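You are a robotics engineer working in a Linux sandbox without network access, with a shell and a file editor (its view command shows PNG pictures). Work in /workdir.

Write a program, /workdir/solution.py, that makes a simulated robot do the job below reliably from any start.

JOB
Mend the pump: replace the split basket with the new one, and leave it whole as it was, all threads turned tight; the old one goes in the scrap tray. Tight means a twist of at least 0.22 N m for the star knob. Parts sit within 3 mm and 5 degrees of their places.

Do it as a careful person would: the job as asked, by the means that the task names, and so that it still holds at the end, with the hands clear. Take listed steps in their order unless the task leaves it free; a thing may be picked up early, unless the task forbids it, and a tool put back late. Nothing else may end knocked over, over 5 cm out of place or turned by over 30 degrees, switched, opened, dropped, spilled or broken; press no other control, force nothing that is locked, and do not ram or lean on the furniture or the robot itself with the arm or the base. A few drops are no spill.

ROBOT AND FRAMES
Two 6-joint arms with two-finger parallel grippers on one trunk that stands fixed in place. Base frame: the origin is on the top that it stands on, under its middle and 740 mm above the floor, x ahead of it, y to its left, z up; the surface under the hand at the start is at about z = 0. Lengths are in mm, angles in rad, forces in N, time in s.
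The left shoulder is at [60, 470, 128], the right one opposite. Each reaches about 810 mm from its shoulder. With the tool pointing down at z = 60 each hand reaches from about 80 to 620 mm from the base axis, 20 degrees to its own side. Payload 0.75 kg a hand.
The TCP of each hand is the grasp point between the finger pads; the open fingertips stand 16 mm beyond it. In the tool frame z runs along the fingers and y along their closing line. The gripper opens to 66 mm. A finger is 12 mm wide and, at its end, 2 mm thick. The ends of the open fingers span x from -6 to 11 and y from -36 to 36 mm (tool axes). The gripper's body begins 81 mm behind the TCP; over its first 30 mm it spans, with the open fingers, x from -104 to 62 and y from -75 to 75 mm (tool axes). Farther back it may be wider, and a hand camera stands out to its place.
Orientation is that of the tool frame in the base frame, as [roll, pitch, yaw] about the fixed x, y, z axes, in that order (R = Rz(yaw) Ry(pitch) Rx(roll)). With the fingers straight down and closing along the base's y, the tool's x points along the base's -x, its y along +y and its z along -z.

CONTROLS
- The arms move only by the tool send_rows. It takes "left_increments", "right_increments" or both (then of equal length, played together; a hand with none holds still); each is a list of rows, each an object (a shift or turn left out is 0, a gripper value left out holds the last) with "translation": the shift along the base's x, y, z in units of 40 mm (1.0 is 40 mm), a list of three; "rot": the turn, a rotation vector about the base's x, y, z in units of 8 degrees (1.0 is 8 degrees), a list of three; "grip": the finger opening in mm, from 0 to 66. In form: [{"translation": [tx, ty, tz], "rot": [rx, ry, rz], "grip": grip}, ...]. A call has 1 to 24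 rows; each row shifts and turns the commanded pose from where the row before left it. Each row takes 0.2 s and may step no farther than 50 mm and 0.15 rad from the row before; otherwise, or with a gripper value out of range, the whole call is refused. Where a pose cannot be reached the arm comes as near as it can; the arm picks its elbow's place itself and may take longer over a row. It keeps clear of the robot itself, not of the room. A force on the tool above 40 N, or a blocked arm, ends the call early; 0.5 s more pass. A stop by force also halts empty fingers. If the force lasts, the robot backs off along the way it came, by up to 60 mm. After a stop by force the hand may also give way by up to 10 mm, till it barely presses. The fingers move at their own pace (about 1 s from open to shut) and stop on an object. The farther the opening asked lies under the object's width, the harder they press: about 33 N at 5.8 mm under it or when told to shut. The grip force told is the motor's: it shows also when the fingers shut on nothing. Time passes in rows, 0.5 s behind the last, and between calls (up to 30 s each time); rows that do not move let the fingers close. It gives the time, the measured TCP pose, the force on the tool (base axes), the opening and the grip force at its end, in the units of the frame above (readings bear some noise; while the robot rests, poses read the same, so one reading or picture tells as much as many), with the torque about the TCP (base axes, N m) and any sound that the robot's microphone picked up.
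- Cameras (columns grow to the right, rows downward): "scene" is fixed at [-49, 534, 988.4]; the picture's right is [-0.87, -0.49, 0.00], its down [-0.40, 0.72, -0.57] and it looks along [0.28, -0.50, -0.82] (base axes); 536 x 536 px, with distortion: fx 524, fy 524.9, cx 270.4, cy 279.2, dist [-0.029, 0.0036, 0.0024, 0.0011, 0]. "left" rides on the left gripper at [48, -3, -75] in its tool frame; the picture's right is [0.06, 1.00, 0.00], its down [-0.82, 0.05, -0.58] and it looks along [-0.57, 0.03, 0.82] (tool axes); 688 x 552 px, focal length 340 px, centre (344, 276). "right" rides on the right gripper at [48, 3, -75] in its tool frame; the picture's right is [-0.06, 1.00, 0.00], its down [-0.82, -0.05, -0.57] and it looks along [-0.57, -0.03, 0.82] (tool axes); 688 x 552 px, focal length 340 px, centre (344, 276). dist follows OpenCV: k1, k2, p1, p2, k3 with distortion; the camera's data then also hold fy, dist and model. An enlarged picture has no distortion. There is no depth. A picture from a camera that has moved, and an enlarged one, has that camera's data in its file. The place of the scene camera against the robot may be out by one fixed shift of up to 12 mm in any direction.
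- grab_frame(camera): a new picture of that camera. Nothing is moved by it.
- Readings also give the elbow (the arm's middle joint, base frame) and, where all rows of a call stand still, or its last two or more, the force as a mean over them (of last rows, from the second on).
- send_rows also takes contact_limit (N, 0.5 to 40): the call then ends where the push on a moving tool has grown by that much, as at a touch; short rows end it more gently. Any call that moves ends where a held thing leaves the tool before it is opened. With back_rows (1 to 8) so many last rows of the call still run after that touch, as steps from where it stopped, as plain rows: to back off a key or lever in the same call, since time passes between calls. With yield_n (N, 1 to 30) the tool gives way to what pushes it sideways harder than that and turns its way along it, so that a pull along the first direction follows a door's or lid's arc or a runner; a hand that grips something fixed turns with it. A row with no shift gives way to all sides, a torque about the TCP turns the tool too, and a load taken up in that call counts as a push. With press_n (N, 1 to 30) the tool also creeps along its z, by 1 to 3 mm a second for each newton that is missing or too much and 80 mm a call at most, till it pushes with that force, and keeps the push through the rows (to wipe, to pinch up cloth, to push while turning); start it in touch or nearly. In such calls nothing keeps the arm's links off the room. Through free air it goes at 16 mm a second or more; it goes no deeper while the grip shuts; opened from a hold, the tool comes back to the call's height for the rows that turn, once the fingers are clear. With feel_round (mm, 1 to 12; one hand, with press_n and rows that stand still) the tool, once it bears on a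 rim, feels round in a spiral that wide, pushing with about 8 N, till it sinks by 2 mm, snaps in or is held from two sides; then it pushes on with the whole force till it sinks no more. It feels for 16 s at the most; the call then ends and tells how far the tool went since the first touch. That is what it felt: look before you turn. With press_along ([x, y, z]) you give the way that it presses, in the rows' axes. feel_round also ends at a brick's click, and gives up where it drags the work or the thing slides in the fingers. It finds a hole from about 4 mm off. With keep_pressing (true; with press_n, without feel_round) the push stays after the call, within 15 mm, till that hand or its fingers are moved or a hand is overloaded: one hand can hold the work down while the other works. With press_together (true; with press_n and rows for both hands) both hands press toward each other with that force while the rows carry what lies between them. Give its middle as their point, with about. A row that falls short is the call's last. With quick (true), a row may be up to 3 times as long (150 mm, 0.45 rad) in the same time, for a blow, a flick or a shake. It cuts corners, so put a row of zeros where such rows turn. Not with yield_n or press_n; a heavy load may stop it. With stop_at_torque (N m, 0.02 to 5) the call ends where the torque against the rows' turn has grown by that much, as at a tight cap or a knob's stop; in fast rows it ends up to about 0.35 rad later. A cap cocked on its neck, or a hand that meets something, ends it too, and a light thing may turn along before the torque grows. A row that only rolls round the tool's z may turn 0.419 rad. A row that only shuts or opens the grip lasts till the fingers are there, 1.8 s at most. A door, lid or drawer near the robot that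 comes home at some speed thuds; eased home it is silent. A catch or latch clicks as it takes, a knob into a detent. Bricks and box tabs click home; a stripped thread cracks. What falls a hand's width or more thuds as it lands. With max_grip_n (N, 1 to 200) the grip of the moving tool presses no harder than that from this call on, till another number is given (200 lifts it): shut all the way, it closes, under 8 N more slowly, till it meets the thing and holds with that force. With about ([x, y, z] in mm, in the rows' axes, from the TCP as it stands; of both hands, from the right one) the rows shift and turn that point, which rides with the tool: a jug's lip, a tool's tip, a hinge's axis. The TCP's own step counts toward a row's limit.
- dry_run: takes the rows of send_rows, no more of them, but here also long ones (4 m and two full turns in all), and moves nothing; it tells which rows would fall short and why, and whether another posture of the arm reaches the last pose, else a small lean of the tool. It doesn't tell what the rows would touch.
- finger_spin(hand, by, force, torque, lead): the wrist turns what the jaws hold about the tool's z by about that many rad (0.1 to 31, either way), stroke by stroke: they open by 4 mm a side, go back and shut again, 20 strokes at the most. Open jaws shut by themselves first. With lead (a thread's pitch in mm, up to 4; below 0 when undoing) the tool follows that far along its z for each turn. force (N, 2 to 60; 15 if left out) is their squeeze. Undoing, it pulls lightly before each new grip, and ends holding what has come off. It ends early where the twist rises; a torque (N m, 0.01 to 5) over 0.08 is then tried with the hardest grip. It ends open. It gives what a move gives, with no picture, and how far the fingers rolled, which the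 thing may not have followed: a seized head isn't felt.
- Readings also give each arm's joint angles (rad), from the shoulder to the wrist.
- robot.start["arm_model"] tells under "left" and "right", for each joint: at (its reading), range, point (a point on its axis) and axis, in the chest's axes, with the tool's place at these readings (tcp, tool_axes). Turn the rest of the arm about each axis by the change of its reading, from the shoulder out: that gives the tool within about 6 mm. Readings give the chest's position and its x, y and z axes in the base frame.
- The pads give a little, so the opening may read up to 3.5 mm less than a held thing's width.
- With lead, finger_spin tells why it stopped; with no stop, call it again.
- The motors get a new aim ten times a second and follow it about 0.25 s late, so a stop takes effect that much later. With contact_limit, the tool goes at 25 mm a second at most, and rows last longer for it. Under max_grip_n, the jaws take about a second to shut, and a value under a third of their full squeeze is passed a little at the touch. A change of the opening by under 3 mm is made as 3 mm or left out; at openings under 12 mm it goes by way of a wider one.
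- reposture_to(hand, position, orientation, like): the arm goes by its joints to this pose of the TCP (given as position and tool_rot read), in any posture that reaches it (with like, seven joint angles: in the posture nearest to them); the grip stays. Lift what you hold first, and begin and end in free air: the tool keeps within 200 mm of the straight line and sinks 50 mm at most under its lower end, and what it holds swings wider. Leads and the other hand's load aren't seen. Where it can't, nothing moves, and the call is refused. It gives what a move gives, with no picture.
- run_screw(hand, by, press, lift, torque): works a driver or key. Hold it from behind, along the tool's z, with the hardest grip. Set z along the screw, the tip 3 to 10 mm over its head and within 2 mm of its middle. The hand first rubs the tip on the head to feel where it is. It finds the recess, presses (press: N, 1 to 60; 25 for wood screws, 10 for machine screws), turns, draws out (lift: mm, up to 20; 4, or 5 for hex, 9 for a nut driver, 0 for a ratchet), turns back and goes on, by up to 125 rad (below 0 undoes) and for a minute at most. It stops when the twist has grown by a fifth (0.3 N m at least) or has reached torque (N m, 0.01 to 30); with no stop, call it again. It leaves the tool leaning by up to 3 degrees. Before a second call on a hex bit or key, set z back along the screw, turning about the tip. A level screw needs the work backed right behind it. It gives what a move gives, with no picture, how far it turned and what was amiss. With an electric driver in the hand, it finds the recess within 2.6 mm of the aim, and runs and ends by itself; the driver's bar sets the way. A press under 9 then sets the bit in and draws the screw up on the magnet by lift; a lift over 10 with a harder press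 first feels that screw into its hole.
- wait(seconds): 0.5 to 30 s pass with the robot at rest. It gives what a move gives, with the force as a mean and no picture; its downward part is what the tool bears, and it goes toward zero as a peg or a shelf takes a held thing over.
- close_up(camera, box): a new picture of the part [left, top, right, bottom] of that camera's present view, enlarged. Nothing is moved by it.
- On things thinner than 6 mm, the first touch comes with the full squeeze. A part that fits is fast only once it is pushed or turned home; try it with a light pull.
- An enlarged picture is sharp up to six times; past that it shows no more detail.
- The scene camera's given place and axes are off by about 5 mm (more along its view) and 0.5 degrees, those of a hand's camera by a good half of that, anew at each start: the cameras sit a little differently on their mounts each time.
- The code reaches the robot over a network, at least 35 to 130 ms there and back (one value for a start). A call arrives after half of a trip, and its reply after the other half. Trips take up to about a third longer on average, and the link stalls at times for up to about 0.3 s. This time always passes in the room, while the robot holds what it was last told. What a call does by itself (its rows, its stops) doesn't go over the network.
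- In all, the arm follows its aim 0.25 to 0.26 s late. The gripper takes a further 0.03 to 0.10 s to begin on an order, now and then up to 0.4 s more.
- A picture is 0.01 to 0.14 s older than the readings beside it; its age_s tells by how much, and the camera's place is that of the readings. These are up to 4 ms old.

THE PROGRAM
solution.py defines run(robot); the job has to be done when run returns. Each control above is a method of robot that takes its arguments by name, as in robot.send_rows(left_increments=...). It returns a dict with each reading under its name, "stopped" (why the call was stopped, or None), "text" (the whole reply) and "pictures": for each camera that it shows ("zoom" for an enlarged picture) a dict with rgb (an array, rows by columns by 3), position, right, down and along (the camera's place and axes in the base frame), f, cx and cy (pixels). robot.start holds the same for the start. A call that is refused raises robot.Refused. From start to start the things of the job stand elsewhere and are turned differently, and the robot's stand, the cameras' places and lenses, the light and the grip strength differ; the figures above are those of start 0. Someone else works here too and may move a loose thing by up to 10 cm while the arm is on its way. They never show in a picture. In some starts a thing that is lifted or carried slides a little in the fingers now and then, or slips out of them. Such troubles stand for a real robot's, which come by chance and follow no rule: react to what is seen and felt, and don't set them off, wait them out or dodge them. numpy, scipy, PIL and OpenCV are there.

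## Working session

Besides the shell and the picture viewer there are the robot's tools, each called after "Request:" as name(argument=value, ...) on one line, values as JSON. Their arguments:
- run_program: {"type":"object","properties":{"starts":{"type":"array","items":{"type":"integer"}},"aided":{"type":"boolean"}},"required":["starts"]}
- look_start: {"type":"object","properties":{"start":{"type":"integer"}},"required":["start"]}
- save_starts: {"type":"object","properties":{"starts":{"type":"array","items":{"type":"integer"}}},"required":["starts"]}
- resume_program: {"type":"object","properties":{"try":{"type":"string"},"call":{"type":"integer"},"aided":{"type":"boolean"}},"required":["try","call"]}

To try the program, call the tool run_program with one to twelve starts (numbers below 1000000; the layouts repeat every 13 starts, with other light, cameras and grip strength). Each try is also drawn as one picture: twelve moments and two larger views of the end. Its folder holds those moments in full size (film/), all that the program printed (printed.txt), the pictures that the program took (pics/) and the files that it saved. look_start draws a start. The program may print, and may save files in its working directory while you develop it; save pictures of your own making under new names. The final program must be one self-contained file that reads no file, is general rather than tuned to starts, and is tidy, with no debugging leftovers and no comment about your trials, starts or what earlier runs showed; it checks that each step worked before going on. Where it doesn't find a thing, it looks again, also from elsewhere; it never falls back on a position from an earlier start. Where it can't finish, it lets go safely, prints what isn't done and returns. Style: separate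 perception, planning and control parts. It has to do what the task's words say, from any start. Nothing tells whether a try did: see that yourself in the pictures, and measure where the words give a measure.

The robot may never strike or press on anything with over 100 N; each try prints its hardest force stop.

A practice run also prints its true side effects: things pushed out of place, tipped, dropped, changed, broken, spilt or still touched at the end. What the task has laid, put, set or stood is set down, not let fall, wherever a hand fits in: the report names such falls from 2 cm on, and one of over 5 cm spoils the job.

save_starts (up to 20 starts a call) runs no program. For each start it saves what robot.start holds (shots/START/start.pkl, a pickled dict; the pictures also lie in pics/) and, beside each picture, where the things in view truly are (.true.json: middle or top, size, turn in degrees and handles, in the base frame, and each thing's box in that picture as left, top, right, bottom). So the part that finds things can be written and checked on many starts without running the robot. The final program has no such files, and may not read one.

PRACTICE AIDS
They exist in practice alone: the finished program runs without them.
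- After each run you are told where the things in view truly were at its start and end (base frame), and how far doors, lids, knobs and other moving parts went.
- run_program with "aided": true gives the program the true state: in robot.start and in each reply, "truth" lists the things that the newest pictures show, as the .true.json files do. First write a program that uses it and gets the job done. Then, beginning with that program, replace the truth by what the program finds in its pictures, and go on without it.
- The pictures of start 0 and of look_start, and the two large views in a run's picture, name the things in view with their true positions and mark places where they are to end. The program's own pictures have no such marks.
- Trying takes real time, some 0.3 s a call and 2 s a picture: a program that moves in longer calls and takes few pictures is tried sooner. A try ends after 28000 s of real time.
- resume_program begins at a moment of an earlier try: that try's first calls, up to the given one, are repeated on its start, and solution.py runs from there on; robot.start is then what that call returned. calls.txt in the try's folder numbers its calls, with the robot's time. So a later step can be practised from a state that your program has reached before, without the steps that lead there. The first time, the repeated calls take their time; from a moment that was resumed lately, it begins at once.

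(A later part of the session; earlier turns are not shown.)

View /tmp/a.png

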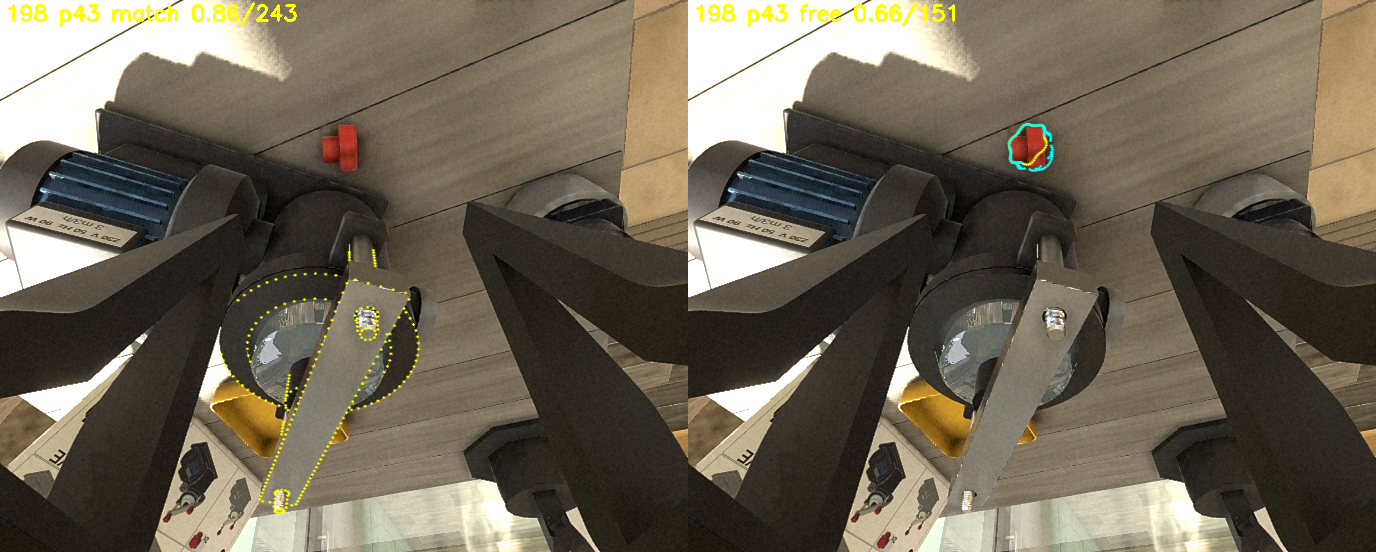

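```bash
cd /workdir && cat src/k_arm.py; sed -n 1,153p src/e_scan.py
```

```text
# =============================================================================
# Control: one arm
# =============================================================================


class Mishap(Exception):
    """Something went wrong that another try may put right."""


class Failure(Exception):
    """The job can't go on."""


class Friction:
    """Learns where each joint comes to rest against its aim.

    A Kalman filter for each joint: an offset, a sag under the arm's weight, and the
    slack by which the joint trails its aim in the direction in which it last moved.
    """

    SIZE = np.array([1.2, 3.0, 2.0, 1.3, 1.5, 1.3]) / 1000   # scatter of a joint's stopping place, rad

    def __init__(self):
        self.state = np.array([[0, 0, 3], [4, 12, 19], [2, 3, 6], [0, 0, 3], [0, 0, 4], [0, 0, 3.5]]) / 1000
        self.doubt = np.array([np.diag((size * np.array([1.5, 1.5, 1.5])) ** 2) for size in self.SIZE])

    @staticmethod
    def terms(burden, way):
        return np.c_[np.ones(6), burden / 500, -way]

    def lag(self, burden, way):
        return (self.state * self.terms(burden, way)).sum(1)

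    def learn(self, burden, way, miss, travel):
        """Take in by how much a move missed; after a long one the joints' swing has a part in that."""
        self.doubt[:, 0, 0] += self.SIZE ** 2 * (0.06 + 0.3 * min(travel, 1.0))
        self.doubt[:, 2, 2] += self.SIZE ** 2 * 0.02
        for joint in np.flatnonzero(way):
            terms = self.terms(burden, way)[joint]
            shared = self.doubt[joint] @ terms
            gain = shared / (terms @ shared + (self.SIZE[joint] * min(1 + 12 * travel, 6)) ** 2)
            self.state[joint] += gain * np.clip(miss[joint], -0.015, 0.015)
            self.doubt[joint] -= np.outer(gain, shared)


class Arm:
    """Moves one arm in true poses, making up for its joints' friction and its pose error."""

    def __init__(self, robot, side):
        self.robot, self.side = robot, side
        self.chain = Chain(robot.start, side)
        self.error = HandError(self.chain)
        self.friction = Friction()
        self.reply = robot.start
        self.mount = inverse(self.read) @ View(robot.start["pictures"][side]).frame   # of the camera
        self.samples = [robot.start["pictures"][side]]
        self.aim = None     # the commanded pose, while it is known
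        self.load = 0.0     # weight in the hand, N

    # --- readings ---

    def reading(self, name):
        return self.reply[f"{self.side}_{name}"]

    @property
    def read(self):
        return pose(self.reading("position"), Rotation.from_euler("xyz", self.reading("tool_rot")).as_matrix())

    @property
    def q(self):
        return self.chain.angles(self.read)

    @property
    def opening(self):
        return self.reading("gripper_width")

    @property
    def twist(self):
        """The torque that the hand exerts about its fingers' direction."""
        return -float(self.read[:3, 2] @ self.reading("torque"))

    @property
    def tool(self):
        """The true pose of the tool, as well as it is known."""
        read = self.read
        return nudge(self.error.at(self.q, self.load), read[:3, 3]) @ read

    def to_read(self, tool):
        """What the motors read when the tool truly is at this pose."""
        read = tool
        for _ in range(3):
            error = self.error.at(self.chain.angles(read), self.load)
            read = pose(tool[:3, 3] - error[:3], rotation(-error[3:]) @ tool[:3, :3])
        return read

    # --- commands ---

    def send(self, steps, grip=None, **options):
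        """Play pose steps as rows, after a row that sets the grip; tells whether a torque limit ended them."""
        rows = [{"translation": [float(v) for v in step[:3] / 40], "rot": [float(v) for v in step[3:] / (8 * DEG)]}
                for step in steps]
        if grip is not None:
            rows.insert(0, {"grip": float(grip)})
        for step in steps:
            self.aim = nudge(step, self.aim[:3, 3]) @ self.aim
        for first in range(0, len(rows), 24):
            try:
                self.reply = self.robot.send_rows(**{f"{self.side}_increments": rows[first:first + 24]}, **options)
            except self.robot.Refused as refusal:
                self.aim = None
                raise Mishap(str(refusal)) from refusal
            stopped, short = self.reply["stopped"], any("out of reach" in key for key in self.reply)
            if stopped or short:
                self.aim = None
                if stopped and "stop_at_torque" in options and "torque" in stopped:
                    return True
                if stopped and "arm on something" in stopped:
                    raise Failure(f"the {self.side} arm is blocked")
                raise Mishap(stopped or f"the {self.side} arm fell short")
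        return False

    def sync(self):
        """Give the arm an absolute aim where it is, if its commanded pose is not known."""
        if self.aim is None:
            self.aim = self.chain.tool(self.q - self.friction.lag(self.chain.burden(self.q), np.zeros(6)))
            angles = Rotation.from_matrix(self.aim[:3, :3]).as_euler("xyz")
            with suppress(self.robot.Refused):
                self.reply = self.robot.reposture_to(hand=self.side, position=self.aim[:3, 3].tolist(),
                                                     orientation=angles.tolist(),
                                                     like=list(self.reading("joint angles")))

    def drive(self, postures, free=True, **options):
        """Go through joint angles, one set a row, each joint's aim leading it by its slack; like send.

        The lead is taken out at the end, or the joints would creep on. Their friction is
        learnt from where they end, unless the way may not be free and they got stuck.
        """
        self.sync()
        begin = due = self.q
        aims, way = [], np.zeros(6)
        for wanted in postures:
            moves = np.abs(wanted - due) > 0.0006
            way, due = np.where(moves, np.sign(wanted - due), way), np.where(moves, wanted, due)
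            aims.append(due - self.friction.lag(self.chain.burden(due), way))
        burden, before, steps = self.chain.burden(due), self.aim, []
        for aim in aims + aims[-1:] * 2 + [due - self.friction.lag(burden, np.zeros(6))]:
            after = self.chain.tool(self.chain.allowed(aim))
            step = difference(after, before)
            parts = math.ceil(max(length(step[:3]) / 48, length(step[3:]) / 0.145, 1e-9))
            steps += [step / parts] * parts
            before = after
        if self.send(steps, **options):
            return True
        miss = self.q - due
        if free and np.abs(miss).max() > 0.04:
            self.aim = None
        elif free or length(miss[1:3]) < 0.5 * length((due - begin)[1:3]):
            self.friction.learn(burden, way, miss, length((due - begin)[1:3]))
        return False

    @staticmethod
    def shares(change, pace):
        """How far along a move each row ends, with a soft start and stop."""
        count = max(1, math.ceil(1.3 * max(length(change[:3]) / pace, length(change[3:]) / min(0.14, pace / 150))))
        shares = np.arange(1, count + 1) / count
        return shares - 0.05 * np.sin(TURN * shares)

    def glide(self, goal, pace=12.0, free=True):
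        """Move the tool straight to a true pose, at most pace mm a row."""
        begin = self.read
        change = difference(self.to_read(goal), begin)
        poses = [nudge(change * share, begin[:3, 3]) @ begin for share in self.shares(change, pace)]
        self.drive([self.chain.angles(read) for read in poses], free)

    def sweep(self, goals, pace=38.0):
        """Go by the joints through true poses."""
        postures = [self.q]
        for goal in goals:
            begin, end = postures[-1], self.chain.angles(self.to_read(goal))
            change = self.chain.jacobian((begin + end) / 2) @ (end - begin)
            postures += [begin + (end - begin) * share for share in self.shares(change, pace)]
        self.drive(postures[1:])

    def trim(self, goal, point=(0, 0, 0), free=True):
        """Make a small move to a true pose, with most care for a point of the tool.

        A big joint that has little to do stays put and the wrist makes up for it.
        """
        q = self.q
        wanted = self.chain.angles(self.to_read(goal)) - q
        held = np.abs(wanted) < [0.003, 0.004, 0.003, 0, 0, 0]
        jacobian = self.chain.jacobian(q)
        jacobian[:3] += np.cross(jacobian[3:].T, goal[:3, :3] @ point).T
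        jacobian *= np.array([1, 1, 0.3, 50, 50, 90])[:, None]
        change = np.zeros(6)
        change[~held] = np.linalg.lstsq(jacobian[:, ~held], jacobian @ wanted, rcond=0.02)[0]
        self.drive([q + change / 2, q + change], free)

    def is_at(self, goal, within, point=(0, 0, 0)):
        """Whether a point of the tool is within so many mm of its place sideways, and the rest near enough."""
        tool = self.tool
        miss, turn = transform(goal, point) - transform(tool, point), difference(goal, tool)[3:]
        return (length(miss[:2]) < within and abs(miss[2]) < within + 1.2
                and abs(turn[2]) < within / 90 and length(turn[:2]) < (0.6 + within / 2) * DEG)

    def settle(self, goal, within=1.0, point=(0, 0, 0), tries=6):
        """Creep up to a true pose."""
        for _ in range(tries):
            if self.is_at(goal, within, point):
                return
            if length(goal[:3, 3] - self.tool[:3, 3]) > 8:
                self.glide(goal)
            else:
                self.trim(goal, point)

    def relax(self):
        """Stop pressing."""
        self.drive([self.q], free=False)

    def roll(self, angle, pace=0.41, **options):
        """Turn the wrist alone about the tool's z; tells whether a torque limit ended that."""
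        self.sync()
        count = max(1, math.ceil(abs(angle) / pace))
        return self.send([np.r_[0, 0, 0, self.aim[:3, 2] * angle / count]] * count, **options)

    def orbit(self, pivot, angle, pace, press, **options):
        """Turn the tool, aiming press mm too low, clockwise about the vertical through pivot; like roll."""
        begin, change = shifted(self.tool, -UP * press), np.r_[0, 0, 0, -UP * angle]
        tools = [nudge(change * share, pivot) @ begin for share in self.shares(change, 150 * pace)]
        return self.drive([self.chain.angles(self.to_read(tool)) for tool in tools], False, **options)

    def grip(self, opening, force=200):
        self.send([], grip=opening, max_grip_n=force)
        return self.opening

    # --- camera ---

    def picture(self):
        return self.robot.grab_frame(camera=self.side)["pictures"][self.side]

    def view(self):
        """A new picture from the hand's camera, with the fingers masked out."""
        tool = self.tool
        view = View(self.picture(), tool @ self.mount)
        mask_fingers(view, tool, self.opening)
        return view

    def calibrate(self):
        """Find how the camera sits on the hand, with one more picture of the open fingers; tells if that worked."""
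        self.samples.append(self.picture())
        mount = camera_mount(self.samples, self.mount)
        if mount is not None:
            self.mount = mount
        return mount is not None

    def match(self, view, shape, frame, drift, others=()):
        """Fit an upright shape in the hand's picture.

        drift (mm, degrees) is how far the thing may lie from frame on its level. Gives the
        fit and the covariances of the hand's error and of the drift, about the TCP.
        """
        pivot = self.tool[:3, 3]
        own = self.error.doubt(self.q, self.load) + spread(0.3, 0.3, 0.3, 0.1, 0.1, 0.1)
        lever = np.eye(6)
        lever[:3, 3:] = np.cross(np.eye(3), pivot - frame[:3, 3]).T
        loose = lever @ spread(drift[0], drift[0], 0, 0, 0, drift[1]) @ lever.T
        depth = max(80.0, view.project(transform(frame, shape.edges[:, :3].mean(0)))[1])
        radius = 1000 * math.sqrt(np.trace(own[3:, 3:])) + 1000 * math.sqrt(np.trace((own + loose)[:3, :3]) / 3) / depth
        fit = search_shape(view, shape, frame, 2 * own + loose, pivot, others, int(np.clip(radius, 9, 120)))
        return fit, own, loose

    def locate(self, view, shape, frame, drift, others=(), support=0.55):
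        """The frame of an upright shape in the hand's picture, or None where it isn't within the drift.

        What is seen is shared between the thing's place and the hand's error, and the
        view's own pose is corrected.
        """
        tool = self.tool
        fit, own, loose = self.match(view, shape, frame, drift, others)
        if not fit.is_good(support) or fit.merit < 1.9 or len(visible_edges(view, shape, frame, others)) < 20:
            return None
        noise = np.linalg.inv(fit.information / 3 + np.linalg.inv(100 * (own + loose)))
        noise += spread(0.15, 0.15, 0.15, 0.05, 0.05, 0.05)
        seen = difference(fit.frame @ inverse(frame) @ tool, tool)
        share = np.linalg.solve(own + loose + noise, seen)
        if seen @ share > 40:
            return None
        self.error.learn(self.q, self.load, difference(frame @ inverse(fit.frame) @ tool, self.read), noise + loose)
        view.frame = self.tool @ self.mount
        return levelled(nudge(loose @ share, tool[:3, 3]) @ frame, frame[2, 3])


# =============================================================================
# Perception: searching a wide area, and the free parts of the table
# =============================================================================


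SHOULDERS = ((60, 470), (60, -470))


def level_grid(centre, half, step, z):
    """Points on a level square; rows run along y, columns along x."""
    marks = np.arange(-round(half / step), round(half / step) + 1) * step
    x, y = np.meshgrid(centre[0] + marks, centre[1] + marks)
    return np.stack([x, y, np.full_like(x, z)], -1)


def level_slopes(view, grid, step):
    """The slopes of the picture's layers along x and y over a grid; 0 where it is not in view."""
    pixels, depth = view.project(grid)
    seen = view.shows(grid)
    stride = step * view.focal[0] / np.median(depth[seen]) if seen.any() else 1.0
    layers = view.sample(cv2.GaussianBlur(view.layers, (0, 0), max(0.3, 0.4 * stride)), pixels)
    layers = cv2.GaussianBlur(layers, (0, 0), 0.8)
    return [np.gradient(layers, axis=axis) * seen[..., None] for axis in (1, 0)]


def flattened(shape, yaw, eye):
    """The edge points that eye sees of a turned shape, slid along its rays onto a few levels; their normals; cues."""
    edges = shape.edges_from(eye @ turn_z(yaw))
    edges = edges[in_sight(shape, edges, eye @ turn_z(yaw))]
    edges = Shape(edges[::1 + len(edges) // 130]).placed(upright(0, 0, 0, yaw)).edges
    rays = (edges[:, :3] - eye) / (edges[:, 2:3] - eye[2])
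    points = edges[:, :3] - rays * wrap(edges[:, 2:3], 6)
    normals, outs = np.cross(edges[:, 3:6] - rays * edges[:, 5:6], UP), edges[:, 6:9] - rays * edges[:, 8:9]
    return points, normals * np.sign((normals * outs).sum(1))[:, None], edges[:, 9]


def scan(view, shape, period, centre, half, keep=5):
    """The likeliest upright frames of shape, on the level of centre and up to half mm from it."""
    radius = np.linalg.norm(shape.edges[:, :2], axis=1).max()
    step = max(radius / 60, 1.2 * length(centre - view.eye) / view.focal[0], 1.2)
    border, size = round((radius + 8) / step), 2 * round(half / step) + 1
    slopes, answers = {}, {}

    def answer(z, cue, sector):
        if z not in slopes:
            slopes[z] = level_slopes(view, level_grid(centre, (size // 2 + border) * step, step, centre[2] + z), step)
        if (z, cue, sector) not in answers:
            (along_x, along_y), c, s = slopes[z], math.cos(sector * TURN / 16), math.sin(sector * TURN / 16)
            across, along = contrast(c * along_x + s * along_y, cue), contrast(c * along_y - s * along_x, cue)
            answers[z, cue, sector] = np.clip(across - 0.7 * np.abs(along), -0.03, 0.03 if cue == ANY else 0.08)
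        return answers[z, cue, sector]

    yaws = np.linspace(0, period, max(1, math.ceil(period * radius / step / 3)), endpoint=False)
    scores = np.zeros((len(yaws), size, size), np.float32)
    for score, yaw in zip(scores, yaws):
        points, normals, cues = flattened(shape, yaw, view.eye - centre)
        for point, normal, cue in zip(points, normals, cues):
            column, row = np.clip(border + np.round(point[:2] / step).astype(int), 0, 2 * border)
            sector = round(bearing(normal) / TURN * 16) % 16
            score += answer(round(point[2]), int(cue), sector)[row:row + size, column:column + size] / len(points)
    frames, places = [], level_grid(centre, half, step, centre[2])
    for _ in range(keep):
        turn, row, column = np.unravel_index(np.argmax(scores), scores.shape)
        frames.append(upright(*places[row, column], yaws[turn]))
        alike = np.abs(wrap(yaws - yaws[turn], period or TURN)) * radius < 50
        scores[alike, max(0, row - 5):row + 6, max(0, column - 5):column + 6] = -1
    return frames


def by_merit(fits):
    return sorted(fits, key=lambda fit: -fit.merit)


def candidates(view, shape, period, centre, half, taken=(), others=()):
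    """Fits of an upright shape in an area, away from the taken frames, best first."""
    frames = [frame for frame in scan(view, shape, period, centre, half)
              if all(length((frame - other)[:2, 3]) > 35 for other in taken)]
    return by_merit(search_shape(view, shape, frame, spread(6, 6, 6, 1, 1, 3), None, others, 9) for frame in frames)


def free_doubt(view, kind, frame):
    """How far a fallen part may lie from frame, most along the line of sight and about its axis; and the pivot."""
    middle = transform(frame, kind.middle)
    ray = np.r_[10 * (middle - view.eye) / length(middle - view.eye), 0, 0, 0]
    axis = np.r_[0, 0, 0, 12 * DEG * frame[:3, 2]]
    return spread(5, 5, 5, 5, 5, 5) + np.outer(ray, ray) + np.outer(axis, axis), middle


def lightness(view, points):
    return view.sample(view.layers, view.project(points)[0])[..., 0]


def handle_turn(view, frame):
    """The turn that lays the handle of a standing basket, which is light throughout, on the one in the picture."""
    spine = [(x, y, 126 if abs(x) < 20 else 100) for x in range(-36, 37, 3) for y in (-2, 0, 2)]
    turns = [upright(0, 0, 0, turn * DEG) for turn in range(-90, 90, 2)]
    points = np.array([transform(frame @ turn, spine) for turn in turns])
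    light = np.where(view.shows(points), lightness(view, points), np.median(lightness(view, points)))
    return turns[np.argmax(np.percentile(light, 20, axis=1) + light.mean(1))]


def shows_bore(view, frame):
    """Whether what looks like the top of a knob has the dark bore of its underside in it."""
    light = lightness(view, transform(frame, level_grid((0, 0), 7, 1, 27)))
    return light.min() < 0.7 * np.median(light)


def has_colour(view, kind, frame, others):
    """Whether the picture has a part's colour where it would lie at frame: red for a knob, else a light grey."""
    points = 0.3 * transform(frame, kind.middle) + 0.7 * transform(frame, kind.whole.skin(8))
    points = points[view.shows(points) & ~hidden_by(others, view.eye, points)]
    if len(points) < 5:
        return False
    light, red, yellow = np.median(view.sample(view.layers, view.project(points)[0][None])[0], axis=0)
    return light > 1.4 and yellow < 0.55 and (red > 0.3) == (kind is STAR_KNOB)


def fit_freely(view, kind, frame, others, radius):
    """Fit a part that need not stand upright and may be rolled any way about its axis."""
    rolls = {STAR_KNOB: (0, -20, 20), STRAINER_BASKET: (0, -30, 30, -60, 60, 90)}.get(kind, (0,))
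    doubt, pivot = free_doubt(view, kind, frame)
    fit = best_of([search_shape(view, kind.whole, frame @ upright(0, 0, 0, roll * DEG), doubt, pivot, others, radius)
                   for roll in rolls])
    if lean_of(fit.frame) < 30 * DEG and kind is STRAINER_BASKET:
        return fit_shape(view, kind.whole, fit.frame @ handle_turn(view, fit.frame), doubt, pivot, others, 4)
    if lean_of(fit.frame) < 30 * DEG and kind is STAR_KNOB and shows_bore(view, fit.frame):
        fit.support = 0.0
    return fit


def fallen_candidates(view, kind, areas, others):
    """Fits of a part that has come to rest in any way in one of the areas (middle and half side), best first."""
    frames = []
    for lean in kind.leans + kind.props:
        rest = kind.resting(lean)
        shape, period = kind.whole.placed(rest), TURN if lean % 180 else kind.period
        frames += [frame @ rest for centre, half in areas for frame in scan(view, shape, period, centre, half, 3)]
    fits = [fit_shape(view, kind.whole, frame, *free_doubt(view, kind, frame), others) for frame in frames]
    return by_merit(fit for fit in fits if has_colour(view, kind, fit.frame, others))


def followed(view, news, shape, period, proof, frame, taken, others):
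    """Where a thing has been moved to; frame itself, unless it is clearly gone and shows nearby in what has changed."""
    fit = search_shape(view, shape, frame, spread(6, 6, 3, 0.3, 0.3, 2), None, others, 9)
    if fit.is_good(0.0, 28) and not fit.is_good(0.5):
        for fit in candidates(news, shape, period, frame[:3, 3], 130, taken + [frame], others)[:1]:
            if fit.is_good(proof, 40):
                return levelled(fit.frame, frame[2, 3])
    return frame
```

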